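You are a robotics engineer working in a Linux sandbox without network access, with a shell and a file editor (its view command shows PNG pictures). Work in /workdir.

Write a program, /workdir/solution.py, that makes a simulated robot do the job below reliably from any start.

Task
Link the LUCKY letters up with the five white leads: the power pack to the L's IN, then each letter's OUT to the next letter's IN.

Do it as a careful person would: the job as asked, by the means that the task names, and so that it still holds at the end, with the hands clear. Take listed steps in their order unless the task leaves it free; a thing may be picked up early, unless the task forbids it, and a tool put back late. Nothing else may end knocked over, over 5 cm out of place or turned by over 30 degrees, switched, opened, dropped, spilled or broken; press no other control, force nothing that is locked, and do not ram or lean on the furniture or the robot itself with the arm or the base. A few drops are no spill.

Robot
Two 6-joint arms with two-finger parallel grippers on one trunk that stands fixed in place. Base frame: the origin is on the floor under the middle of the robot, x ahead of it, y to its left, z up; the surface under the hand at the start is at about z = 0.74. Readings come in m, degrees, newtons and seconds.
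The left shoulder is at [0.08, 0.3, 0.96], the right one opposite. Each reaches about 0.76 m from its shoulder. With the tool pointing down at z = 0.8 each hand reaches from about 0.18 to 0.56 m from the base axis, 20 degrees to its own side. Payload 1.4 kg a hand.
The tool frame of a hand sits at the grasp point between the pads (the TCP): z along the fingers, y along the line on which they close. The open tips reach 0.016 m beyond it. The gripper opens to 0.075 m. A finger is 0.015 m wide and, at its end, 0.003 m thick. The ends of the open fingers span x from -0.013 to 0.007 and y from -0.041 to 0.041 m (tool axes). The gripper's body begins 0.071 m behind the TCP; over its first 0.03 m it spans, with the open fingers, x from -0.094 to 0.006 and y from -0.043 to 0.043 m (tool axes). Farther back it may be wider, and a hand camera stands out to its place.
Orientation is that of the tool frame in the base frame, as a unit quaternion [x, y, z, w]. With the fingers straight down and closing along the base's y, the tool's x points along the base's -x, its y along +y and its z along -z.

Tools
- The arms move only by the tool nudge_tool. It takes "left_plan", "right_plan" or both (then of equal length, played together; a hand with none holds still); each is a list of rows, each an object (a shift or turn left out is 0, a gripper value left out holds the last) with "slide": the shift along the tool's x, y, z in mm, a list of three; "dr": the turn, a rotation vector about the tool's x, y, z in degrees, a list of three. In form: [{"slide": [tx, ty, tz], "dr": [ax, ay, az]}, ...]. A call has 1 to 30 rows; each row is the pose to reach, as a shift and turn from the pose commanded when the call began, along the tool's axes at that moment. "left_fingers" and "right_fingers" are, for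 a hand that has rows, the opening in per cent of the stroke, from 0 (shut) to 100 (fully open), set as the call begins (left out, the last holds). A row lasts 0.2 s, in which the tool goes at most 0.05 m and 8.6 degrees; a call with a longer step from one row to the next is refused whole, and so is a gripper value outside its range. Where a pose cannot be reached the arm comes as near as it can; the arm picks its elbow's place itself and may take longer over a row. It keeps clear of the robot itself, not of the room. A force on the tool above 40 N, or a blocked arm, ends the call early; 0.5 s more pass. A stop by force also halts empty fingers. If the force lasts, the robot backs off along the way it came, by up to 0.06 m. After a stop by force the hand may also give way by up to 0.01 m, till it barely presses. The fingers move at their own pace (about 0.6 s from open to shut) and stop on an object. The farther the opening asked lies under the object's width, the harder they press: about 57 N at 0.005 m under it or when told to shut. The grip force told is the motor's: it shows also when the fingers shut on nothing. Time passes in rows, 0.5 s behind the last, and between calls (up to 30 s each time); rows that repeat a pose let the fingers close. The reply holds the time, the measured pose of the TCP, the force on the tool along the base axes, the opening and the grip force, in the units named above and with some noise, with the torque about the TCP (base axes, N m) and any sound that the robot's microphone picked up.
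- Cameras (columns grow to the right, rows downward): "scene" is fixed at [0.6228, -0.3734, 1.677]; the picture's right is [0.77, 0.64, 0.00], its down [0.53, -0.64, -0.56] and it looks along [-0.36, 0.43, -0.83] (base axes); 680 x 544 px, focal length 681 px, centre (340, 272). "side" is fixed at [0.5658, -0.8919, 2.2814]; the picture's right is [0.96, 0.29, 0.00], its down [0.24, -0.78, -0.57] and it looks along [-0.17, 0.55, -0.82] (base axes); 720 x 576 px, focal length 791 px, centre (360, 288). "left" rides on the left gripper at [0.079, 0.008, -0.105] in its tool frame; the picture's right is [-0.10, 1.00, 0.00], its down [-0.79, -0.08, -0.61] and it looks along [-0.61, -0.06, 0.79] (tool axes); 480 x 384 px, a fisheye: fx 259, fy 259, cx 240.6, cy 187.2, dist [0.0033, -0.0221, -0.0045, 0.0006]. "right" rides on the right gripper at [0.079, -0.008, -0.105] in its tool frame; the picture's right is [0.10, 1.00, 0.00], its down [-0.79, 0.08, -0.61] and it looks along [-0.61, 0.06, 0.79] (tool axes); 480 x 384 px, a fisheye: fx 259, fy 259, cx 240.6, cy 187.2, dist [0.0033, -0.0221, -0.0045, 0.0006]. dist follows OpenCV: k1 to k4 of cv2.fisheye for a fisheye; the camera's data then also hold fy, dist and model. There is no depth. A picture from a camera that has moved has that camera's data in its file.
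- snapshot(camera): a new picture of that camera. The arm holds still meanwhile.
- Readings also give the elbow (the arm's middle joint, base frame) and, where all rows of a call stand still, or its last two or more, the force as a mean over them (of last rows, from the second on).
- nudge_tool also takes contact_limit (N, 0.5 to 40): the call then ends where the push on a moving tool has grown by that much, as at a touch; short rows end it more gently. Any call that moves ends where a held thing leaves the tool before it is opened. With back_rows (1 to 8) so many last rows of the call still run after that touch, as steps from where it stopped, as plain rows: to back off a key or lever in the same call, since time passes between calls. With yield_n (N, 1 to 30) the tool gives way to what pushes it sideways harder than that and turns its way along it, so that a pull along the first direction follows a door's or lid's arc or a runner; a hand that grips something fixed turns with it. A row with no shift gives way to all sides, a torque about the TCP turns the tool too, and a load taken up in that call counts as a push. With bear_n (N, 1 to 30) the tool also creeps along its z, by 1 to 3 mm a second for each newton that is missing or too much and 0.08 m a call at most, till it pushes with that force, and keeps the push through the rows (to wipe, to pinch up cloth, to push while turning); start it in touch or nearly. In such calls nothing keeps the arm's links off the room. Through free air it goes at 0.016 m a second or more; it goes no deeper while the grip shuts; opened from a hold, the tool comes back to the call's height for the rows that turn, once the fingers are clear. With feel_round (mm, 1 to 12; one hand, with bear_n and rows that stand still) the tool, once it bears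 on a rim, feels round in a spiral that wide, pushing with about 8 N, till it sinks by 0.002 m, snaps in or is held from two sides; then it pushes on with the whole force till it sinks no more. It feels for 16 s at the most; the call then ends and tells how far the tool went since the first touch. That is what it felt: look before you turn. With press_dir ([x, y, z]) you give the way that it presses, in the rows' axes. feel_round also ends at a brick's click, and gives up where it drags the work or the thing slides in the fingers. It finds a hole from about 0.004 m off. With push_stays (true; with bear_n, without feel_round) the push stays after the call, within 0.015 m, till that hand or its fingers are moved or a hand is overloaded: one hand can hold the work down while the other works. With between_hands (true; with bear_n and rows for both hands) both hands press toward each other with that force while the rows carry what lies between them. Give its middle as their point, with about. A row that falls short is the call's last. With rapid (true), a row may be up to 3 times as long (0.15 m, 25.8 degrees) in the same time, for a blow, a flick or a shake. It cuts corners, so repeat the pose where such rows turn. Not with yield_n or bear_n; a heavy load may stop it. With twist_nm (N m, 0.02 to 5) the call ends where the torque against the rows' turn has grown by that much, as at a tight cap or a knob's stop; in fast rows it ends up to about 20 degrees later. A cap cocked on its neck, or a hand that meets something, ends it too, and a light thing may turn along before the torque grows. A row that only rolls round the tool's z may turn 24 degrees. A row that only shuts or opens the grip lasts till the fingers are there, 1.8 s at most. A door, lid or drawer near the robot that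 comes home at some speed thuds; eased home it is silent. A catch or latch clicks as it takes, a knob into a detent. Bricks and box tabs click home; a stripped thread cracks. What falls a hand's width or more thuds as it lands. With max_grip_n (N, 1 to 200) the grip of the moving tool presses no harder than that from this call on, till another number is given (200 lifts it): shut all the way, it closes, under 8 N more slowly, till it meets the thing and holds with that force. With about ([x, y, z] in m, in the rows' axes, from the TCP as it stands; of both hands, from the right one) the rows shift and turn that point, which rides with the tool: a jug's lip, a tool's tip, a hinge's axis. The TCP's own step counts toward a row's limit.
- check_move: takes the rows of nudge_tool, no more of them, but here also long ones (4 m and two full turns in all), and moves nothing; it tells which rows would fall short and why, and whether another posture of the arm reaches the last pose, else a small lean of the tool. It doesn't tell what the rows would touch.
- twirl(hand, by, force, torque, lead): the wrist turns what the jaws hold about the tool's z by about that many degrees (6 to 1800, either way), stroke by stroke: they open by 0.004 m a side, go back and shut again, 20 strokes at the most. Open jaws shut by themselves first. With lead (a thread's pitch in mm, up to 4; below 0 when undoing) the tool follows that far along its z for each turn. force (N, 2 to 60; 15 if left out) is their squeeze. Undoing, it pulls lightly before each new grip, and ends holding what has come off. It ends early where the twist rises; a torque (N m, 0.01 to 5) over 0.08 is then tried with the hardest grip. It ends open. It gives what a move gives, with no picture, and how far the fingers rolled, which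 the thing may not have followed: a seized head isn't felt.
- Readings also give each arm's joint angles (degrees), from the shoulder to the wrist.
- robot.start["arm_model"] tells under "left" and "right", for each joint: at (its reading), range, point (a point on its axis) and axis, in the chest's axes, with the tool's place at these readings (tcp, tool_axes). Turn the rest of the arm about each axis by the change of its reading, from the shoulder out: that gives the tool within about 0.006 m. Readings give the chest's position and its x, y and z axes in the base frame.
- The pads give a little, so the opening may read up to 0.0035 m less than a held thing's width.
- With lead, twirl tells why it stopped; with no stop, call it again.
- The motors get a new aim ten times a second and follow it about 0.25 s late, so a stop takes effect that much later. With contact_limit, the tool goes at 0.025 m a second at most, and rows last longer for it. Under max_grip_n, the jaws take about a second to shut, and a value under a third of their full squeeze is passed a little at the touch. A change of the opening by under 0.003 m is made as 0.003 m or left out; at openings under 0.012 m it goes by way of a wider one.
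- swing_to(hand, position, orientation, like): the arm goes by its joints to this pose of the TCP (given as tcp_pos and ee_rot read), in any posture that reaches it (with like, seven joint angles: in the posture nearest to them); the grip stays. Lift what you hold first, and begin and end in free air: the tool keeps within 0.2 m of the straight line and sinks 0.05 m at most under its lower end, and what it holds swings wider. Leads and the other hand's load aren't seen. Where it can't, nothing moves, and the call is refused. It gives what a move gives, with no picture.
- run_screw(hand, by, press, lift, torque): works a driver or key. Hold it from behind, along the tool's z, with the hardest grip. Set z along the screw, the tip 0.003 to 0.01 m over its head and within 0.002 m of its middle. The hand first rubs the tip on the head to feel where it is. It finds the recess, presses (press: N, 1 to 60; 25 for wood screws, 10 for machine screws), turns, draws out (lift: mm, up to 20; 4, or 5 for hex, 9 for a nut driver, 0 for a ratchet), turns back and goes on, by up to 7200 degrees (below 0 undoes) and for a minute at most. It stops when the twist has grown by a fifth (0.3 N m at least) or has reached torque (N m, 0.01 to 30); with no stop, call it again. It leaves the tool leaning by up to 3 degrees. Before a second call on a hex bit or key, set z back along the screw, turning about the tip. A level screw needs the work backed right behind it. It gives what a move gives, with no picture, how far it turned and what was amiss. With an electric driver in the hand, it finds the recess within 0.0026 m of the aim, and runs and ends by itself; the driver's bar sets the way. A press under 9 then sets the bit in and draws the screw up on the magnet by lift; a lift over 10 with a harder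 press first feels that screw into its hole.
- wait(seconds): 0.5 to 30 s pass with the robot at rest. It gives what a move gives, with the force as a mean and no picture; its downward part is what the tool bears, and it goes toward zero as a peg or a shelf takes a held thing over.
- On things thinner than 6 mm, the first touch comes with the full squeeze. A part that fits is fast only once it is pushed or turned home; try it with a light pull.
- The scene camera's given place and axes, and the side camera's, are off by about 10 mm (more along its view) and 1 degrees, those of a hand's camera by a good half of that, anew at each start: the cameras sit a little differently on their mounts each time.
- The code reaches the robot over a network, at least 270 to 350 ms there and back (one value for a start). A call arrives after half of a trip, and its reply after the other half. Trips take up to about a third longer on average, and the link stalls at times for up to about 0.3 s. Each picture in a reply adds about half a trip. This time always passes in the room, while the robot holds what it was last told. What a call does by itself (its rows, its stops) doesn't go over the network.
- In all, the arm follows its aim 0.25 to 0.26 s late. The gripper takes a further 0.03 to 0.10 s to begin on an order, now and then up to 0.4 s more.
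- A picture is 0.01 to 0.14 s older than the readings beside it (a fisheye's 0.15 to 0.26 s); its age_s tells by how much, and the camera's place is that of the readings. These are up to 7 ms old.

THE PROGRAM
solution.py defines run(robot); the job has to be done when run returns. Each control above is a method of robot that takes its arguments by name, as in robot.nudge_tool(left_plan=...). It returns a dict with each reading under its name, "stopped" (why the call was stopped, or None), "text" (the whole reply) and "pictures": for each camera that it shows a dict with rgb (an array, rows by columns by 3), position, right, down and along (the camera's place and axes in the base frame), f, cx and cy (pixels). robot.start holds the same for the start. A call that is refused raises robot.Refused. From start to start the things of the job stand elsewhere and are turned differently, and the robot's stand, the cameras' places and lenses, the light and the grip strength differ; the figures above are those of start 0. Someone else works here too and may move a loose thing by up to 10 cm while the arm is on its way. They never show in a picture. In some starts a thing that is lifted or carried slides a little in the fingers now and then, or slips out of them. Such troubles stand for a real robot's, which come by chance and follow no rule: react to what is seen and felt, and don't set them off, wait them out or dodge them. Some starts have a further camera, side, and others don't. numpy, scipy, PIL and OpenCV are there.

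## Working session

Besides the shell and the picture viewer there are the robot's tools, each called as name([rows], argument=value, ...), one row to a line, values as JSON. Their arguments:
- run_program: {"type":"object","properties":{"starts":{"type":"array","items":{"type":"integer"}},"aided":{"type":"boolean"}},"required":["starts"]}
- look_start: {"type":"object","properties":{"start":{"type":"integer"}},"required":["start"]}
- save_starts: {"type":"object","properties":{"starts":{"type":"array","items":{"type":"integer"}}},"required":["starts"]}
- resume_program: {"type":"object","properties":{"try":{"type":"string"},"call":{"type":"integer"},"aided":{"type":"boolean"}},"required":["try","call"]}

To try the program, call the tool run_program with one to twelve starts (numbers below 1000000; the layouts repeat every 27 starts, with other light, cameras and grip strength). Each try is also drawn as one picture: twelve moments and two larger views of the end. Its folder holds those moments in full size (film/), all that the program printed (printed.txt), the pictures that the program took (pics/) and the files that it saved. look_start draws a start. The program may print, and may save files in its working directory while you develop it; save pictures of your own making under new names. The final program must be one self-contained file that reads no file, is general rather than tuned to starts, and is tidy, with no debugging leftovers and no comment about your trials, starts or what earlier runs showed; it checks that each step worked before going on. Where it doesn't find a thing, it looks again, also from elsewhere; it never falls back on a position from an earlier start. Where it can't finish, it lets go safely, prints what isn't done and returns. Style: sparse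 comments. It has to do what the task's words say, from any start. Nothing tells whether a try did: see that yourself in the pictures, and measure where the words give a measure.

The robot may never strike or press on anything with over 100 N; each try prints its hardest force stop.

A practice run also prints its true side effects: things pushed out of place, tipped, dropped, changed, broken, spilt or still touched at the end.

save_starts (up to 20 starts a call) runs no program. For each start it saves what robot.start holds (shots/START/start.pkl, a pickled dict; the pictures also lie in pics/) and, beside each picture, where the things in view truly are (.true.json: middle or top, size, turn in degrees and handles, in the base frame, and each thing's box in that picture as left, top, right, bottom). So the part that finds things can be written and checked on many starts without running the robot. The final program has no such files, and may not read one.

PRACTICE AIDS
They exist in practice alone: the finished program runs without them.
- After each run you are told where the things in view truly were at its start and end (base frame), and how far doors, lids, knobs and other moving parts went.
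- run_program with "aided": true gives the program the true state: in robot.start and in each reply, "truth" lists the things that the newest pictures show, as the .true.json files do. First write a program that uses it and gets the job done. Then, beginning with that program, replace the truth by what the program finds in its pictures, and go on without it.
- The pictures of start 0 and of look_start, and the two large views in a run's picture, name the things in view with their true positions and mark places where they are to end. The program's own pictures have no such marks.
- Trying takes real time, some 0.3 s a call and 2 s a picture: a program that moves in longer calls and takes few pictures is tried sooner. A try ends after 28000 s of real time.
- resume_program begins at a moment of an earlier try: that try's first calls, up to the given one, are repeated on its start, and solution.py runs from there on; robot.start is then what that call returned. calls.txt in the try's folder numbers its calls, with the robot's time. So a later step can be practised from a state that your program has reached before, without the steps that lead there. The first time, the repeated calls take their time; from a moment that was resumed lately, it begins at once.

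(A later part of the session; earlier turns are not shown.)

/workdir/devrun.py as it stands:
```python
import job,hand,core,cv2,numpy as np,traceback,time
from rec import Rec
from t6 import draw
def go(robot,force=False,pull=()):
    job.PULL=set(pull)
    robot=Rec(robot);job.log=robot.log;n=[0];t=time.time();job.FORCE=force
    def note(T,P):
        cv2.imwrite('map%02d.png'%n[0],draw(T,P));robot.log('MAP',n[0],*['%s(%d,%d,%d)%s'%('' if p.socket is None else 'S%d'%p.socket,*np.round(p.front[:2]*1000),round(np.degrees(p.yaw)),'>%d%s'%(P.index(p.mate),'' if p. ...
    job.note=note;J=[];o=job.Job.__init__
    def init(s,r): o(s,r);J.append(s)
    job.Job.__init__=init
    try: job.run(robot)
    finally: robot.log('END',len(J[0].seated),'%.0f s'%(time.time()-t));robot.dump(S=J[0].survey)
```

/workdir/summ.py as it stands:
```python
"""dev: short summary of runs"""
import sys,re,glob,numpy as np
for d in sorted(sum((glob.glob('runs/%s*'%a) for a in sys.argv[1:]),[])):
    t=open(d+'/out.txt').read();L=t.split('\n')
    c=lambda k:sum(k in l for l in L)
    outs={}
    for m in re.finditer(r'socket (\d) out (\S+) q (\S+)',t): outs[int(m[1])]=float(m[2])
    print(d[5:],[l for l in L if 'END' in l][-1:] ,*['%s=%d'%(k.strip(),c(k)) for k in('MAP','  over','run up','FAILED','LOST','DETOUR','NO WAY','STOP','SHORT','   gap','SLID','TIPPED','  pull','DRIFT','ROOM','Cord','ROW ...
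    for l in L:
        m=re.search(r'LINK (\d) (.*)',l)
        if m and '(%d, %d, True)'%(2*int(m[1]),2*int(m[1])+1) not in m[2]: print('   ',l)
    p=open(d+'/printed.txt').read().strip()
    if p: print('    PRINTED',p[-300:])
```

run_program(starts=[1000,2003,3006,4009,5012,6015,7018,8021,9024,10027,11030,12033])

```text
start 1000: the program ran to its end; ended at 788 s after 507 calls; force stops 0; side effects: none; picture: runs/023_start1000/film.png
truly, at the start (base frame, m): link lead middle [0.296, 0.201, 0.743]; barrel plug middle [0.377, 0.232, 0.746], turned -85.0 degrees; barrel plug middle [0.381, 0.184, 0.746], turned -85.0 degrees; link lead middle [0.303, 0.085, 0.743]; barrel plug middle [0.389, 0.086, 0.746], turned -106.0 degrees; barrel plug middle [0.376, 0.039, 0.746], turned -106.0 degrees; link lead middle [0.37, -0.057, 0.743]; barrel plug middle [0.449, -0.023, 0.746], turned -83.0 degrees; barrel plug middle [0.455, -0.07, 0.746], turned -83.0 degrees; link lead middle [0.372, -0.147, 0.743]; barrel plug middle [0.449, -0.108, 0.746], turned -79.0 degrees; barrel plug middle [0.458, -0.155, 0.746], turned -79.0 degrees; link lead middle [0.303, -0.293, 0.743]; barrel plug middle [0.372, -0.241, 0.746], turned -69.0 degrees; barrel plug middle [0.389, -0.286, 0.746], turned -69.0 degrees; peg board middle [0.425, -0.575, 0.856], turned 0.0 degrees
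truly, at the end (base frame, m): link lead middle [0.431, 0.213, 0.754]; barrel plug middle [0.511, 0.255, 0.766], turned -90.0 degrees; barrel plug middle [0.511, 0.172, 0.766], turned -90.0 degrees; link lead middle [0.43, 0.083, 0.754]; barrel plug middle [0.511, 0.118, 0.766], turned -90.0 degrees; barrel plug middle [0.511, 0.047, 0.766], turned -90.0 degrees; link lead middle [0.43, -0.042, 0.754]; barrel plug middle [0.511, -0.007, 0.766], turned -90.0 degrees; barrel plug middle [0.511, -0.078, 0.766], turned -90.0 degrees; link lead middle [0.43, -0.168, 0.754]; barrel plug middle [0.511, -0.132, 0.766], turned -90.0 degrees; barrel plug middle [0.511, -0.203, 0.766], turned -90.0 degrees; link lead middle [0.43, -0.293, 0.754]; barrel plug middle [0.511, -0.257, 0.766], turned -90.0 degrees; barrel plug middle [0.511, -0.328, 0.766], turned -90.0 degrees; peg board middle [0.425, -0.575, 0.856], turned 0.0 degrees
RESYNC [ 0.88 -0.8   0.45  0.22 -0.65  0.72]

start 2003: the simulator could not run this start; take another

start 3006: the program ran to its end; ended at 919 s after 564 calls; force stops 0; side effects: none; picture: runs/023_start3006/film.png
truly, at the start (base frame, m): link lead middle [0.406, 0.161, 0.743]; barrel plug middle [0.474, 0.214, 0.746], turned -68.0 degrees; barrel plug middle [0.492, 0.17, 0.746], turned -68.0 degrees; link lead middle [0.311, 0.069, 0.743]; barrel plug middle [0.396, 0.085, 0.746], turned -95.0 degrees; barrel plug middle [0.391, 0.037, 0.746], turned -95.0 degrees; link lead middle [0.281, -0.063, 0.743]; barrel plug middle [0.364, -0.043, 0.746], turned -93.0 degrees; barrel plug middle [0.362, -0.091, 0.746], turned -93.0 degrees; link lead middle [0.408, -0.079, 0.743]; barrel plug middle [0.478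, -0.043, 0.746], turned -121.0 degrees; barrel plug middle [0.453, -0.084, 0.746], turned -121.0 degrees; link lead middle [0.362, -0.349, 0.743]; barrel plug middle [0.418, -0.283, 0.746], turned -56.0 degrees; barrel plug middle [0.444, -0.323, 0.746], turned -56.0 degrees; peg board middle [0.425, -0.575, 0.856], turned 0.0 degrees
truly, at the end (base frame, m): link lead middle [0.431, 0.213, 0.754]; barrel plug middle [0.511, 0.255, 0.766], turned -90.0 degrees; barrel plug middle [0.511, 0.172, 0.766], turned -90.0 degrees; link lead middle [0.43, 0.083, 0.755]; barrel plug middle [0.511, 0.118, 0.766], turned -90.0 degrees; barrel plug middle [0.511, 0.047, 0.767], turned -90.0 degrees; link lead middle [0.43, -0.169, 0.754]; barrel plug middle [0.511, -0.132, 0.766], turned -90.0 degrees; barrel plug middle [0.511, -0.203, 0.766], turned -90.0 degrees; link lead middle [0.481, -0.085, 0.767]; barrel plug middle [0.511, -0.008, 0.766], turned -88.0 degrees; barrel plug middle [0.511, -0.078, 0.766], turned -89.0 degrees; link lead middle [0.43, -0.292, 0.754]; barrel plug middle [0.511, -0.257, 0.766], turned -90.0 degrees; barrel plug middle [0.511, -0.328, 0.766], turned -90.0 degrees; peg board middle [0.425, -0.575, 0.856], turned 0.0 degrees
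RESYNC [-1.05  0.83 -0.9   0.65 -1.02 -1.17]
RESYNC [ 0.81  0.69  0.41 -0.65  0.68  0.48]
RESYNC [ 0.76  0.33  0.5  -0.58  0.83 -0.26]

start 4009: the program ran to its end; ended at 916 s after 567 calls; force stops 0; side effects: none; picture: runs/023_start4009/film.png
truly, at the start (base frame, m): link lead middle [0.234, 0.172, 0.743]; barrel plug middle [0.317, 0.196, 0.746], turned -89.0 degrees; barrel plug middle [0.317, 0.148, 0.746], turned -89.0 degrees; link lead middle [0.258, 0.094, 0.743]; barrel plug middle [0.341, 0.071, 0.746], turned -122.0 degrees; barrel plug middle [0.316, 0.03, 0.746], turned -122.0 degrees; link lead middle [0.299, -0.045, 0.743]; barrel plug middle [0.385, -0.049, 0.746], turned -109.0 degrees; barrel plug middle [0.37, -0.094, 0.746], turned -108.0 degrees; link lead middle [0.335, -0.274, 0.743]; barrel plug middle [0.4, -0.217, 0.746], turned -64.0 degrees; barrel plug middle [0.42, -0.26, 0.746], turned -65.0 degrees; link lead middle [0.311, -0.322, 0.744]; barrel plug middle [0.395, -0.341, 0.746], turned -117.0 degrees; barrel plug middle [0.373, -0.383, 0.746], turned -118.0 degrees; peg board middle [0.375, -0.625, 0.856], turned 0.0 degrees
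truly, at the end (base frame, m): link lead middle [0.381, 0.164, 0.754]; barrel plug middle [0.461, 0.205, 0.766], turned -90.0 degrees; barrel plug middle [0.461, 0.122, 0.766], turned -91.0 degrees; link lead middle [0.38, 0.033, 0.754]; barrel plug middle [0.461, 0.068, 0.766], turned -91.0 degrees; barrel plug middle [0.461, -0.003, 0.766], turned -91.0 degrees; link lead middle [0.38, -0.092, 0.753]; barrel plug middle [0.461, -0.057, 0.766], turned -90.0 degrees; barrel plug middle [0.461, -0.128, 0.765], turned -90.0 degrees; link lead middle [0.38, -0.217, 0.754]; barrel plug middle [0.461, -0.182, 0.766], turned -90.0 degrees; barrel plug middle [0.461, -0.253, 0.766], turned -90.0 degrees; link lead middle [0.38, -0.342, 0.753]; barrel plug middle [0.461, -0.307, 0.766], turned -91.0 degrees; barrel plug middle [0.461, -0.378, 0.766], turned -90.0 degrees; peg board middle [0.375, -0.625, 0.856], turned 0.0 degrees

start 5012: the program ran to its end; ended at 786 s after 503 calls; force stops 0; side effects: none; picture: runs/023_start5012/film.png
truly, at the start (base frame, m): link lead middle [0.266, 0.138, 0.743]; barrel plug middle [0.336, 0.188, 0.746], turned -70.0 degrees; barrel plug middle [0.352, 0.143, 0.746], turned -70.0 degrees; link lead middle [0.269, -0.026, 0.743]; barrel plug middle [0.343, 0.019, 0.746], turned -75.0 degrees; barrel plug middle [0.356, -0.029, 0.746], turned -77.0 degrees; link lead middle [0.381, -0.047, 0.743]; barrel plug middle [0.467, -0.041, 0.746], turned -102.0 degrees; barrel plug middle [0.457, -0.088, 0.746], turned -102.0 degrees; link lead middle [0.313, -0.197, 0.743]; barrel plug middle [0.395, -0.173, 0.746], turned -90.0 degrees; barrel plug middle [0.395, -0.221, 0.746], turned -90.0 degrees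; link lead middle [0.347, -0.3, 0.743]; barrel plug middle [0.431, -0.281, 0.746], turned -93.0 degrees; barrel plug middle [0.428, -0.329, 0.746], turned -93.0 degrees; peg board middle [0.425, -0.575, 0.856], turned 0.0 degrees
truly, at the end (base frame, m): link lead middle [0.431, 0.214, 0.754]; barrel plug middle [0.511, 0.255, 0.766], turned -90.0 degrees; barrel plug middle [0.511, 0.172, 0.766], turned -90.0 degrees; link lead middle [0.43, 0.083, 0.754]; barrel plug middle [0.511, 0.118, 0.766], turned -90.0 degrees; barrel plug middle [0.511, 0.047, 0.766], turned -90.0 degrees; link lead middle [0.43, -0.042, 0.755]; barrel plug middle [0.511, -0.007, 0.766], turned -90.0 degrees; barrel plug middle [0.511, -0.078, 0.766], turned -90.0 degrees; link lead middle [0.43, -0.167, 0.755]; barrel plug middle [0.511, -0.132, 0.766], turned -90.0 degrees; barrel plug middle [0.511, -0.203, 0.766], turned -90.0 degrees; link lead middle [0.43, -0.292, 0.754]; barrel plug middle [0.511, -0.257, 0.766], turned -90.0 degrees; barrel plug middle [0.511, -0.328, 0.765], turned -91.0 degrees; peg board middle [0.425, -0.575, 0.856], turned 0.0 degrees
RESYNC [-0.77 -0.9   0.94 -0.64  0.19 -1.15]

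start 6015: the program ran to its end; ended at 855 s after 535 calls; force stops 0; side effects: none; picture: runs/023_start6015/film.png
truly, at the start (base frame, m): link lead middle [0.267, 0.277, 0.743]; barrel plug middle [0.35, 0.254, 0.746], turned -121.0 degrees; barrel plug middle [0.325, 0.213, 0.746], turned -121.0 degrees; link lead middle [0.335, 0.148, 0.743]; barrel plug middle [0.42, 0.162, 0.746], turned -97.0 degrees; barrel plug middle [0.414, 0.114, 0.746], turned -97.0 degrees; link lead middle [0.322, 0.009, 0.743]; barrel plug middle [0.402, 0.042, 0.746], turned -83.0 degrees; barrel plug middle [0.407, -0.005, 0.746], turned -83.0 degrees; link lead middle [0.256, -0.162, 0.743]; barrel plug middle [0.333, -0.123, 0.746], turned -79.0 degrees; barrel plug middle [0.342, -0.17, 0.746], turned -79.0 degrees; link lead middle [0.307, -0.253, 0.743]; barrel plug middle [0.392, -0.243, 0.746], turned -99.0 degrees; barrel plug middle [0.384, -0.29, 0.746], turned -99.0 degrees; peg board middle [0.375, -0.525, 0.856], turned 0.0 degrees
truly, at the end (base frame, m): link lead middle [0.381, 0.263, 0.754]; barrel plug middle [0.461, 0.305, 0.766], turned -90.0 degrees; barrel plug middle [0.461, 0.222, 0.766], turned -90.0 degrees; link lead middle [0.38, 0.133, 0.754]; barrel plug middle [0.461, 0.168, 0.766], turned -90.0 degrees; barrel plug middle [0.461, 0.097, 0.766], turned -90.0 degrees; link lead middle [0.38, 0.008, 0.754]; barrel plug middle [0.461, 0.043, 0.766], turned -90.0 degrees; barrel plug middle [0.461, -0.028, 0.766], turned -90.0 degrees; link lead middle [0.38, -0.117, 0.754]; barrel plug middle [0.461, -0.082, 0.766], turned -90.0 degrees; barrel plug middle [0.461, -0.153, 0.766], turned -90.0 degrees; link lead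 middle [0.38, -0.243, 0.753]; barrel plug middle [0.461, -0.207, 0.765], turned -90.0 degrees; barrel plug middle [0.461, -0.278, 0.766], turned -90.0 degrees; peg board middle [0.375, -0.525, 0.856], turned 0.0 degrees
RESYNC [-0.77 -1.16  0.66 -0.41 -0.97 -0.93]
RESYNC [ 1.22  0.12  1.23  0.4  -0.38  1.14]
RESYNC [-0.68  0.32  0.98  0.24  1.71 -1.19]
RESYNC [-0.77  0.62  2.12 -1.67 -0.34 -0.89]
RESYNC [ 0.87 -1.07  0.65  0.83 -0.63  0.97]
RESYNC [-1.09 -1.58  0.4   0.09  0.05 -1.2 ]

start 7018: the program ran to its end; ended at 916 s after 546 calls; force stops 0; side effects: none; picture: runs/023_start7018/film.png
truly, at the start (base frame, m): link lead middle [0.287, 0.202, 0.744]; barrel plug middle [0.362, 0.247, 0.746], turned -75.0 degrees; barrel plug middle [0.372, 0.2, 0.747], turned -75.0 degrees; link lead middle [0.357, 0.161, 0.743]; barrel plug middle [0.437, 0.129, 0.746], turned -128.0 degrees; barrel plug middle [0.408, 0.091, 0.746], turned -128.0 degrees; link lead middle [0.288, -0.055, 0.743]; barrel plug middle [0.364, -0.016, 0.746], turned -79.0 degrees; barrel plug middle [0.374, -0.063, 0.746], turned -79.0 degrees; link lead middle [0.363, -0.094, 0.743]; barrel plug middle [0.45, -0.074, 0.746], turned -103.0 degrees; barrel plug middle [0.44, -0.121, 0.746], turned -103.0 degrees; link lead middle [0.32, -0.254, 0.743]; barrel plug middle [0.406, -0.247, 0.746], turned -101.0 degrees; barrel plug middle [0.397, -0.294, 0.746], turned -101.0 degrees; peg board middle [0.425, -0.575, 0.856], turned 0.0 degrees
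truly, at the end (base frame, m): link lead middle [0.431, 0.213, 0.754]; barrel plug middle [0.511, 0.255, 0.766], turned -90.0 degrees; barrel plug middle [0.511, 0.172, 0.766], turned -89.0 degrees; link lead middle [0.43, 0.082, 0.754]; barrel plug middle [0.511, 0.118, 0.766], turned -90.0 degrees; barrel plug middle [0.511, 0.047, 0.766], turned -90.0 degrees; link lead middle [0.43, -0.043, 0.754]; barrel plug middle [0.511, -0.007, 0.766], turned -90.0 degrees; barrel plug middle [0.511, -0.078, 0.766], turned -90.0 degrees; link lead middle [0.431, -0.179, 0.756]; barrel plug middle [0.511, -0.132, 0.766], turned -90.0 degrees; barrel plug middle [0.511, -0.203, 0.766], turned -90.0 degrees; link lead middle [0.43, -0.293, 0.754]; barrel plug middle [0.511, -0.257, 0.766], turned -90.0 degrees; barrel plug middle [0.511, -0.328, 0.766], turned -90.0 degrees; peg board middle [0.425, -0.575, 0.856], turned 0.0 degrees
RESYNC [ 0.19  1.89 -2.14  1.45 -0.19  0.72]

start 8021: the program ran to its end; ended at 880 s after 542 calls; force stops 0; side effects: none; picture: runs/023_start8021/film.png
truly, at the start (base frame, m): link lead middle [0.243, 0.212, 0.743]; barrel plug middle [0.329, 0.212, 0.746], turned -106.0 degrees; barrel plug middle [0.316, 0.166, 0.746], turned -106.0 degrees; link lead middle [0.28, 0.025, 0.743]; barrel plug middle [0.343, 0.084, 0.746], turned -62.0 degrees; barrel plug middle [0.365, 0.041, 0.746], turned -62.0 degrees; link lead middle [0.283, -0.06, 0.743]; barrel plug middle [0.368, -0.051, 0.746], turned -100.0 degrees; barrel plug middle [0.36, -0.098, 0.746], turned -100.0 degrees; link lead middle [0.262, -0.202, 0.743]; barrel plug middle [0.345, -0.179, 0.746], turned -91.0 degrees; barrel plug middle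 [0.345, -0.227, 0.746], turned -91.0 degrees; link lead middle [0.292, -0.347, 0.743]; barrel plug middle [0.364, -0.3, 0.746], turned -73.0 degrees; barrel plug middle [0.378, -0.346, 0.746], turned -73.0 degrees; peg board middle [0.375, -0.625, 0.856], turned 0.0 degrees
truly, at the end (base frame, m): link lead middle [0.381, 0.163, 0.754]; barrel plug middle [0.461, 0.205, 0.766], turned -90.0 degrees; barrel plug middle [0.461, 0.122, 0.766], turned -90.0 degrees; link lead middle [0.38, 0.032, 0.754]; barrel plug middle [0.461, 0.068, 0.766], turned -90.0 degrees; barrel plug middle [0.461, -0.003, 0.766], turned -90.0 degrees; link lead middle [0.38, -0.093, 0.756]; barrel plug middle [0.461, -0.057, 0.766], turned -90.0 degrees; barrel plug middle [0.461, -0.128, 0.766], turned -90.0 degrees; link lead middle [0.38, -0.217, 0.754]; barrel plug middle [0.461, -0.182, 0.766], turned -90.0 degrees; barrel plug middle [0.461, -0.253, 0.766], turned -90.0 degrees; link lead middle [0.38, -0.342, 0.754]; barrel plug middle [0.461, -0.307, 0.766], turned -90.0 degrees; barrel plug middle [0.461, -0.378, 0.766], turned -90.0 degrees; peg board middle [0.375, -0.625, 0.856], turned 0.0 degrees

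start 9024: the program ran to its end; ended at 899 s after 557 calls; force stops 0; side effects: none; picture: runs/023_start9024/film.png
truly, at the start (base frame, m): link lead middle [0.252, 0.064, 0.743]; barrel plug middle [0.303, 0.133, 0.746], turned -53.0 degrees; barrel plug middle [0.332, 0.095, 0.746], turned -53.0 degrees; link lead middle [0.326, 0.048, 0.743]; barrel plug middle [0.41, 0.08, 0.746], turned -101.0 degrees; barrel plug middle [0.401, 0.033, 0.746], turned -101.0 degrees; link lead middle [0.293, -0.057, 0.743]; barrel plug middle [0.378, -0.048, 0.746], turned -100.0 degrees; barrel plug middle [0.37, -0.096, 0.746], turned -100.0 degrees; link lead middle [0.354, -0.154, 0.743]; barrel plug middle [0.44, -0.156, 0.746], turned -107.0 degrees; barrel plug middle [0.426, -0.202, 0.746], turned -107.0 degrees; link lead middle [0.287, -0.368, 0.743]; barrel plug middle [0.358, -0.32, 0.746], turned -72.0 degrees; barrel plug middle [0.373, -0.365, 0.746], turned -72.0 degrees; peg board middle [0.425, -0.625, 0.856], turned 0.0 degrees
truly, at the end (base frame, m): link lead middle [0.431, 0.164, 0.754]; barrel plug middle [0.511, 0.205, 0.766], turned -90.0 degrees; barrel plug middle [0.511, 0.122, 0.766], turned -90.0 degrees; link lead middle [0.434, 0.014, 0.757]; barrel plug middle [0.511, 0.068, 0.766], turned -90.0 degrees; barrel plug middle [0.511, -0.003, 0.766], turned -90.0 degrees; link lead middle [0.43, -0.093, 0.754]; barrel plug middle [0.511, -0.057, 0.766], turned -90.0 degrees; barrel plug middle [0.511, -0.128, 0.766], turned -90.0 degrees; link lead middle [0.43, -0.218, 0.754]; barrel plug middle [0.511, -0.182, 0.766], turned -90.0 degrees; barrel plug middle [0.511, -0.253, 0.766], turned -90.0 degrees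; link lead middle [0.43, -0.342, 0.754]; barrel plug middle [0.511, -0.307, 0.766], turned -90.0 degrees; barrel plug middle [0.511, -0.378, 0.766], turned -90.0 degrees; peg board middle [0.425, -0.625, 0.856], turned 0.0 degrees
RESYNC [ 0.21  1.23  0.71 -0.89  1.42  0.78]

start 10027: the program ran to its end; ended at 955 s after 604 calls; force stops 0; side effects: none; picture: runs/023_start10027/film.png
truly, at the start (base frame, m): link lead middle [0.333, 0.232, 0.744]; barrel plug middle [0.412, 0.265, 0.746], turned -83.0 degrees; barrel plug middle [0.418, 0.219, 0.746], turned -85.0 degrees; link lead middle [0.36, 0.18, 0.743]; barrel plug middle [0.442, 0.155, 0.746], turned -123.0 degrees; barrel plug middle [0.416, 0.115, 0.746], turned -123.0 degrees; link lead middle [0.32, -0.03, 0.743]; barrel plug middle [0.404, -0.013, 0.746], turned -94.0 degrees; barrel plug middle [0.4, -0.06, 0.746], turned -94.0 degrees; link lead middle [0.376, -0.129, 0.743]; barrel plug middle [0.461, -0.113, 0.746], turned -96.0 degrees; barrel plug middle [0.456, -0.161, 0.746], turned -96.0 degrees; link lead middle [0.37, -0.266, 0.743]; barrel plug middle [0.435, -0.21, 0.746], turned -65.0 degrees; barrel plug middle [0.455, -0.253, 0.746], turned -65.0 degrees; peg board middle [0.425, -0.575, 0.856], turned 0.0 degrees
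truly, at the end (base frame, m): link lead middle [0.431, 0.214, 0.754]; barrel plug middle [0.511, 0.255, 0.766], turned -90.0 degrees; barrel plug middle [0.511, 0.172, 0.766], turned -91.0 degrees; link lead middle [0.43, 0.083, 0.754]; barrel plug middle [0.511, 0.118, 0.766], turned -90.0 degrees; barrel plug middle [0.511, 0.047, 0.766], turned -90.0 degrees; link lead middle [0.43, -0.042, 0.754]; barrel plug middle [0.511, -0.007, 0.766], turned -90.0 degrees; barrel plug middle [0.511, -0.078, 0.766], turned -90.0 degrees; link lead middle [0.43, -0.168, 0.754]; barrel plug middle [0.511, -0.132, 0.766], turned -90.0 degrees; barrel plug middle [0.511, -0.203, 0.766], turned -90.0 degrees; link lead middle [0.43, -0.292, 0.753]; barrel plug middle [0.511, -0.257, 0.766], turned -90.0 degrees; barrel plug middle [0.511, -0.328, 0.766], turned -90.0 degrees; peg board middle [0.425, -0.575, 0.856], turned 0.0 degrees
RESYNC [-0.96  1.01  0.29 -0.44 -1.1  -0.88]
RESYNC [-0.89 -1.16  0.59 -0.2  -0.57 -1.09]
RESYNC [-0.8  -1.    0.39 -0.28 -0.02 -1.24]
RESYNC [-0.99 -0.63  0.59 -0.62 -0.56 -1.19]

start 11030: the program ran to its end; ended at 836 s after 530 calls; force stops 0; side effects: none; picture: runs/023_start11030/film.png
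truly, at the start (base frame, m): link lead middle [0.346, 0.136, 0.743]; barrel plug middle [0.413, 0.191, 0.746], turned -66.0 degrees; barrel plug middle [0.432, 0.147, 0.746], turned -66.0 degrees; link lead middle [0.238, 0.003, 0.743]; barrel plug middle [0.312, 0.048, 0.746], turned -74.0 degrees; barrel plug middle [0.324, 0.002, 0.746], turned -74.0 degrees; link lead middle [0.303, -0.061, 0.743]; barrel plug middle [0.389, -0.064, 0.746], turned -108.0 degrees; barrel plug middle [0.374, -0.11, 0.746], turned -108.0 degrees; link lead middle [0.279, -0.227, 0.743]; barrel plug middle [0.365, -0.223, 0.746], turned -104.0 degrees; barrel plug middle [0.353, -0.27, 0.746], turned -104.0 degrees; link lead middle [0.292, -0.38, 0.743]; barrel plug middle [0.377, -0.367, 0.746], turned -97.0 degrees; barrel plug middle [0.371, -0.414, 0.746], turned -97.0 degrees; peg board middle [0.375, -0.625, 0.856], turned 0.0 degrees
truly, at the end (base frame, m): link lead middle [0.38, 0.164, 0.753]; barrel plug middle [0.461, 0.205, 0.766], turned -90.0 degrees; barrel plug middle [0.461, 0.122, 0.765], turned -90.0 degrees; link lead middle [0.38, 0.033, 0.754]; barrel plug middle [0.461, 0.068, 0.766], turned -90.0 degrees; barrel plug middle [0.461, -0.003, 0.766], turned -91.0 degrees; link lead middle [0.38, -0.093, 0.754]; barrel plug middle [0.461, -0.057, 0.766], turned -90.0 degrees; barrel plug middle [0.461, -0.128, 0.766], turned -90.0 degrees; link lead middle [0.38, -0.217, 0.755]; barrel plug middle [0.461, -0.182, 0.766], turned -90.0 degrees; barrel plug middle [0.461, -0.253, 0.766], turned -90.0 degrees; link lead middle [0.38, -0.342, 0.753]; barrel plug middle [0.461, -0.307, 0.766], turned -90.0 degrees; barrel plug middle [0.461, -0.378, 0.765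], turned -90.0 degrees; peg board middle [0.375, -0.625, 0.856], turned 0.0 degrees
RESYNC [ 0.36 -1.8   2.43 -1.11 -0.58  0.75]
RESYNC [-0.19 -1.34  2.18 -2.46 -0.22 -0.24]
RESYNC [-0.39  0.98  0.95 -2.14 -0.48  0.38]
RESYNC [-1.17 -0.86  0.61  0.41  0.44 -1.21]

start 12033: the simulator could not run this start; take another
```

```bash
cd /workdir && python3 summ.py 023 2>&1 | cut -c1-260; cat solution.py | head -5
```

```text
023_start1000 ['[507] END 10 1371 s'] MAP=20 over=28 run up=13 out [-0.8, -0.7, -0.8, -0.6, -0.3, -0.5, -0.4, -0.5, -0.7, -1.1]
    PRINTED RESYNC [ 0.88 -0.8   0.45  0.22 -0.65  0.72]
023_start10027 ['[604] END 10 1544 s'] MAP=24 over=38 run up=25 LOST=1 DETOUR=3 ROOM=3 out [-0.6, -0.7, -0.5, -0.7, -0.4, -0.6, -0.6, -0.3, -0.4, -0.9]
    PRINTED RESYNC [-0.96  1.01  0.29 -0.44 -1.1  -0.88]
RESYNC [-0.89 -1.16  0.59 -0.2  -0.57 -1.09]
RESYNC [-0.8  -1.    0.39 -0.28 -0.02 -1.24]
RESYNC [-0.99 -0.63  0.59 -0.62 -0.56 -1.19]
023_start11030 ['[530] END 10 1434 s'] MAP=21 over=29 run up=17 SHORT=1 out [1.4, 0.8, -0.3, -0.7, -0.1, -0.0, -0.3, -0.7, -0.7, 0.1]
    PRINTED RESYNC [ 0.36 -1.8   2.43 -1.11 -0.58  0.75]
RESYNC [-0.19 -1.34  2.18 -2.46 -0.22 -0.24]
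RESYNC [-0.39  0.98  0.95 -2.14 -0.48  0.38]
RESYNC [-1.17 -0.86  0.61  0.41  0.44 -1.21]
023_start12033 [] MAP=14 over=29 run up=19 out [-0.3, -0.4, -0.2, -0.4, -0.2, -0.5, -0.4, -0.2, None, -0.7]
    PRINTED RESYNC [-0.75 -0.83  0.77  0.61  0.51  0.41]
023_start2003 [] MAP=14 over=27 run up=19 STOP=1 out [-0.9, -0.5, -0.4, -0.7, -0.3, -0.7, -0.3, -1.0, -0.9, None]
    PRINTED RESYNC [ 0.14 -1.29  0.26  1.71 -1.48  0.07]
023_start3006 ['[564] END 10 1547 s'] MAP=22 over=38 run up=20 DETOUR=2 SLID=1 TIPPED=1 ROOM=2 out [-0.6, -0.7, -0.2, -1.0, 0.1, -0.0, -0.3, -0.4, -0.3, -0.6]
    PRINTED RESYNC [-1.05  0.83 -0.9   0.65 -1.02 -1.17]
RESYNC [ 0.81  0.69  0.41 -0.65  0.68  0.48]
RESYNC [ 0.76  0.33  0.5  -0.58  0.83 -0.26]
023_start4009 ['[567] END 10 1523 s'] MAP=21 over=38 run up=21 DETOUR=1 ?=4 out [-0.9, -0.7, -0.6, -0.1, -0.7, 0.2, -0.6, -0.7, -0.2, -0.7]
023_start5012 ['[503] END 10 1373 s'] MAP=20 over=28 run up=14 out [-0.6, -0.7, -0.5, -0.4, -0.5, -0.3, -0.4, -0.7, -0.5, 0.0]
    PRINTED RESYNC [-0.77 -0.9   0.94 -0.64  0.19 -1.15]
023_start6015 ['[535] END 10 1433 s'] MAP=21 over=36 run up=22 SHORT=1 DRIFT=1 out [-0.6, -0.4, -0.4, -0.5, -0.4, -0.7, -0.5, -0.4, 0.2, -0.1]
    PRINTED RESYNC [-0.77 -1.16  0.66 -0.41 -0.97 -0.93]
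RESYNC [ 1.22  0.12  1.23  0.4  -0.38  1.14]
RESYNC [-0.68  0.32  0.98  0.24  1.71 -1.19]
RESYNC [-0.77  0.62  2.12 -1.67 -0.34 -0.89]
RESYNC [ 0.87 -1.07  0.65  0.83 -0.63  0.97]
RESYNC [-1.09 -1.58  0.4   0.09  0.05 -1.2 ]
023_start7018 ['[546] END 10 1509 s'] MAP=22 over=31 run up=20 DETOUR=2 ROOM=2 out [-0.5, -0.7, -0.8, -0.5, -0.4, -0.6, -0.5, -0.7, -0.8, -1.0]
    PRINTED RESYNC [ 0.19  1.89 -2.14  1.45 -0.19  0.72]
023_start8021 ['[542] END 10 1486 s'] MAP=21 over=32 run up=20 FAILED=1 TIPPED=1 out [-0.9, -0.3, -0.5, -0.6, -0.7, -0.5, -0.4, -0.4, -0.9, -0.7]
023_start9024 ['[557] END 10 1500 s'] MAP=23 over=34 run up=19 DETOUR=2 SHORT=1 SLID=2 out [-0.7, -0.5, -0.7, -0.3, -0.4, -0.4, -0.4, -0.8, -0.6, -0.7]
    PRINTED RESYNC [ 0.21  1.23  0.71 -0.89  1.42  0.78]
import sys; sys.path.insert(0,'/workdir')
from devrun import go
def run(robot): go(robot)
```

View /workdir/runs/023_start3006/film.png

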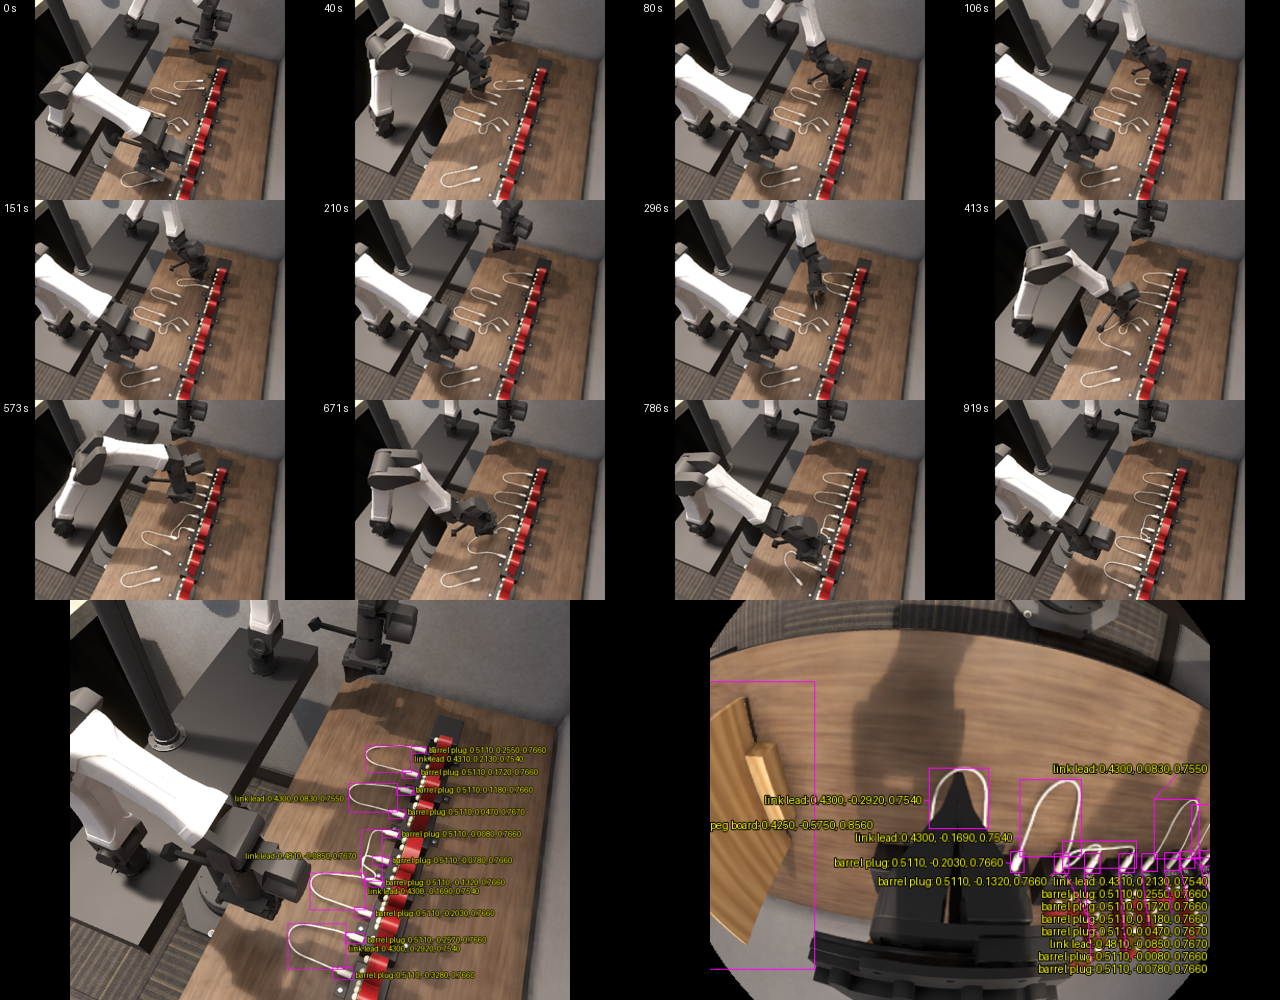

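```bash
cd /workdir; for s in 2003 12033; do echo == $s; ls -la runs/023_start$s | head -30; tail -25 runs/023_start$s/out.txt | cut -c1-170; tail -3 runs/023_start$s/calls.txt 2>/dev/null | cut -c1-200; done; free -g; nproc
```

```text
== 2003
total 1168
drwxr-xr-x  4 agent agent  4096 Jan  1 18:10 .
drwxr-xr-x 64 agent agent  4096 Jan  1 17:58 ..
drwxr-xr-x  2 agent agent 24576 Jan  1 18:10 .link
-rw-r--r--  1 agent agent 68899 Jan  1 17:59 map00.png
-rw-r--r--  1 agent agent 69462 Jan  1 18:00 map01.png
-rw-r--r--  1 agent agent 61449 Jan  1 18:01 map02.png
-rw-r--r--  1 agent agent 65482 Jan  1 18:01 map03.png
-rw-r--r--  1 agent agent 67503 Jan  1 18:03 map04.png
-rw-r--r--  1 agent agent 67616 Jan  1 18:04 map05.png
-rw-r--r--  1 agent agent 91071 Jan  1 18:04 map06.png
-rw-r--r--  1 agent agent 88580 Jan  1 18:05 map07.png
-rw-r--r--  1 agent agent 87287 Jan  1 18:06 map08.png
-rw-r--r--  1 agent agent 85485 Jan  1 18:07 map09.png
-rw-r--r--  1 agent agent 85229 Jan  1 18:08 map10.png
-rw-r--r--  1 agent agent 87337 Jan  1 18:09 map11.png
-rw-r--r--  1 agent agent 80230 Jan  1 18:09 map12.png
-rw-r--r--  1 agent agent 79245 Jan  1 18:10 map13.png
-rw-r--r--  1 agent agent 21193 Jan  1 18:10 out.txt
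drwxr-xr-x  2 agent agent 12288 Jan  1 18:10 pics
-rw-r--r--  1 agent agent    45 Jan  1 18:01 printed.txt
-rw-r--r--  1 agent agent    90 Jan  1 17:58 solution.py
[432]   tip [ 1.03  0.39 -0.13] [-5.5  0.7  2.8]
[434]    held [-10.81   0.28  22.91] [-46.04  -0.07] q 0.92 gap 11.1 marks 4
[434]   tip [ 1.96  0.66 -0.34] [-7.   0.5  4. ]
[436]    held [-10.71  -0.28  23.  ] [-45.86  -0.39] q 0.93 gap 10.8 marks 4
[436]   tip [ 3.03  0.36 -0.38] [-8.8  1.3  4.2]
[436]   tip [ 3.03  0.36 -0.38] [-8.8  1.3  4.2]
[436]   press 2
[438]    held [-10.78  -0.08  22.93] [-45.9   -0.58] q 0.86 gap 10.8 marks 4
[438]   tip [ 3.19  0.23 -0.42] [-6.7 -0.3  4. ]
[438]   press 6
[440]    held [-10.87  -0.25  22.83] [-45.69  -0.55] q 0.93 gap 10.8 marks 4
[440]   tip [ 3.42  0.45 -0.41] [-9.2 -0.1  3.5]
[440]   press 11
[441]   tip [6.49 0.21 1.1 ] [-13.5   0.1   1.7]
[441]   press 16
[442]   tip [10.94 -0.06  2.39] [-18.7  -0.5   1.7]
[442]   press 20
[443]   SNAP
[443]   tip [14.39 -0.42  3.43] [-28.7  -0.5   3.3]
[443]   press 23
[452]   socket 7 out -1.0 q 1.00 [-0.07  0.25] dy -0.10
[452]   socket 8 out -0.9 q 1.00 [0.26 0.08] dy -0.04
[452] MAP 13 S8(517,-261,0)>1 (468,-331,-22)>0
[452] direct 9 [ 468.34 -330.8   746.11] yaw -22 right turn 0 strain 0.57
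[455]   over [-4.92 -3.85 35.1 ] refit [-1.17 -0.17 -0.06] 0.96875 3
== 12033
total 1008
drwxr-xr-x  4 agent agent  4096 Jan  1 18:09 .
drwxr-xr-x 64 agent agent  4096 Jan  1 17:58 ..
drwxr-xr-x  2 agent agent 32768 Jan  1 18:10 .link
-rw-r--r--  1 agent agent 55007 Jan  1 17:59 map00.png
-rw-r--r--  1 agent agent 55681 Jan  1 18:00 map01.png
-rw-r--r--  1 agent agent 54078 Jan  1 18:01 map02.png
-rw-r--r--  1 agent agent 68249 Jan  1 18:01 map03.png
-rw-r--r--  1 agent agent 67574 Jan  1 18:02 map04.png
-rw-r--r--  1 agent agent 71392 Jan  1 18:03 map05.png
-rw-r--r--  1 agent agent 72840 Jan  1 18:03 map06.png
-rw-r--r--  1 agent agent 72270 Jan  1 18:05 map07.png
-rw-r--r--  1 agent agent 72454 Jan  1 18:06 map08.png
-rw-r--r--  1 agent agent 69481 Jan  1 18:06 map09.png
-rw-r--r--  1 agent agent 69262 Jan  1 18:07 map10.png
-rw-r--r--  1 agent agent 66887 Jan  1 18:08 map11.png
-rw-r--r--  1 agent agent 58678 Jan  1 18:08 map12.png
-rw-r--r--  1 agent agent 55899 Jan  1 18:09 map13.png
-rw-r--r--  1 agent agent 22286 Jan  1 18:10 out.txt
drwxr-xr-x  2 agent agent 16384 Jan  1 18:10 pics
-rw-r--r--  1 agent agent    45 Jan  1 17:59 printed.txt
-rw-r--r--  1 agent agent    90 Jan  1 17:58 solution.py
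[450]    held [-10.52  -0.43  21.98] [-44.63  -0.59] q 0.90 gap 11.4 marks 4
[450]   tip [ 6.43  0.74 -0.61] [-12.1   1.2   3.6]
[450]   press 11
[451]   tip [9.03 1.84 1.07] [-16.3   0.7   3.8]
[451]   press 16
[452]   tip [11.11  2.59  2.45] [-22.1   2.6   2.5]
[452]   press 20
[453]   tip [13.72  3.15  3.47] [-25.2   2.5   2.1]
[453]   press 23
[454]   SNAP
[462]   socket 7 out -0.2 q 1.00 [0.12 0.21] dy -0.09
[462]   socket 9 out -0.7 q 0.94 [0.28 0.06] dy 0.03
[462] MAP 13 S9(510,-380,0)>1 (416,-280,53)>0
[462] direct 8 [ 416.44 -279.56  746.11] yaw 53 right turn 0 strain 0.55
[465]   over [-1.56 -0.25 37.86] refit [ 0.35 -0.1  -0.05] 1.0 4
[467]   over [-2.55 -0.39 -2.12] refit [ 0.33  1.22 -0.22] 0.615739 2
[469]   over [ 0.67 -1.54 -0.87] refit [ 0.04 -1.29  0.54] 0.71875 2
[470]   down [-0.43 -1.08 -0.37] [-0.7 -1.3  3.7]
[471]   shut [ 0.42 -1.57  0.64] [-10.88   0.    21.76] 0.011
[472]    held [-10.71  -0.46  21.92] [-44.14  -0.  ] q 1.00 gap 11.0 marks 2
[477]    held [-10.84  -0.19  21.78] [-44.97  -0.08] q 1.00 gap 11.0 marks 3
[477]   run up
[479]    held [-10.67  -0.22  21.95] [-44.93  -0.21] q 1.00 gap 11.0 marks 3
[479]   tip [-7.68 -1.13 -0.43] [-4.9 -0.5  3.5]
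[479]   run up
               total        used        free      shared  buff/cache   available
Mem:               3           0           3           0           0           3
Swap:              0           0           0
2
```

```bash
cd /workdir && grep -n "STOP" -B14 -A8 runs/023_start2003/out.txt | cut -c1-190; echo; grep -n "FAILED" -B25 -A3 runs/023_start8021/out.txt | cut -c1-170
```

```text
73-[111]    held [-10.12  -0.44  21.23] [-44.22  -0.57] q 0.97 gap 11.1 marks 5
74-[111]   tip [ 1.25 -0.51  0.01] [-10.9   0.1   1.8]
75-[111]   press 11
76-[112]   tip [ 3.37 -0.25  0.85] [-14.3   0.4   1. ]
77-[112]   press 16
78-[113]   tip [ 5.99 -0.19  1.71] [-19.2  -0.1   0.4]
79-[113]   press 20
80-[114]   tip [7.82 0.11 2.56] [-24.8   0.8   1.5]
81-[114]   press 23
82-[115]   tip [ 9.32 -0.02  2.82] [-30.2   1.1   1.5]
83-[115]   press 25
84-[116]   SNAP
85-[116]   tip [14.04  0.25  3.13] [-29.4   0.1  -0.8]
86-[116]   press 26
87:[117] STOP stopped in row 2 (left hand): the arm was blocked; the commanded pose is now the measured one
88-[126]   socket 0 out -0.4 q 1.00 [-0.26  0.18] dy -0.03
89-[126]   socket 1 out -0.3 q 1.00 [-0.37  0.17] dy 0.05
90-[126] MAP 2 S0(518,250,0)>1 S1(518,167,0)>0 (399,55,-18)>4 (445,-37,-39) (414,101,-14)>2
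91-[126] LINK 0 [(0, 1, True), (1, 0, True)]
92-[130]   socket 1 out -0.5 q 1.00 [0.05 0.36] dy -0.08
93-[130] MAP 3 (414,101,-14)>1 (399,57,-17)>0 (445,-145,7) (416,-75,-39)>4 (445,-37,-38)>3
94-[130] direct 3 [399.11  56.67 746.11] yaw -17 left turn 0 strain 0.59
95-[133]   over [ 3.23 -0.6  35.48] refit [-0.97  0.11  0.16] 0.96875 11

255-[302]   socket 4 out -0.7 q 0.97 [ 0.13 -0.18] dy -0.05
256-[302]   socket 5 out -0.2 q 1.00 [0.09 0.12] dy 0.02
257-[302] MAP 8 S4(481,-57,0)>1 S5(480,-128,0)>0 (366,-184,-1)>3 (364,-227,-2)>2 (398,-345,11)>5 (384,-299,13)>4
258-[302] LINK 2 [(4, 5, True), (5, 4, True)]
259-[306]   socket 5 out -0.6 q 1.00 [0.14 0.31] dy -0.10
260-[306] MAP 9 (364,-227,-1)>1 (366,-183,-1)>0 (383,-296,17)>3 (397,-342,17)>2
261-[306] direct 7 [ 364.07 -226.68  746.1 ] yaw -1 right turn 0 strain 0.91
262-[309]   over [-4.46 -1.8  33.86] refit [-0.16  0.06 -0.09] 0.96875 6
263-[311]   over [-3.71 -2.31 -3.57] refit [0.07 0.54 0.11] 0.82064366 5
264-[313]   over [-0.98 -0.19  0.69] refit [-0.06 -0.59 -0.06] 0.8353626 5
265-[314]   down [-3.32 -0.7   0.27] [-4.4 -0.6 12. ]
266-[315]   shut [-2.83  0.81  0.99] [-11.92  -0.    23.56] 0.0112
267-[316]    held [-11.83   0.07  23.65] [-43.48   0.21] q 0.61 gap 11.2 marks 5
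268-[320]    held [-12.27   0.07  23.22] [-44.99   0.02] q 0.73 gap 10.9 marks 6
269-[320]   run up
270-[322]    held [-11.8    0.03  23.68] [-44.6    0.02] q 0.39 gap 11.2 marks 7
271-[322]   tip [-8.9   1.27 -0.46] [-5.   0.1  2.1]
272-[322]   run up
273-[324]    held [-13.03   0.09  22.38] [-49.54  -0.3 ] q 0.83 gap 11.2 marks 7
274-[324]   tip [-7.08 -0.08  1.38] [-4.6  1.4  2. ]
275-[324]   run up
276-[326]    held [-13.39  -0.09  21.95] [-50.26  -0.44] q 0.68 gap 11.2 marks 7
277-[326]   tip [-6.74  0.24  1.76] [-4.1  0.4  2.3]
278-[326]   run up
279-[328]    held [-14.    -0.24  21.17] [-53.12  -0.59] q 0.90 gap 11.2 marks 7
280:[328] FAILED 7
281-[337]   socket 5 out -0.4 q 1.00 [0.34 0.13] dy -0.10
282-[337] MAP 10 (380,-161,39)>1 (424,-255,5)>0 (383,-296,17)>3 (397,-343,16)>2
283-[337] direct 6 [ 379.6  -161.36  746.1 ] yaw 39 right turn 0 strain 0.67
```

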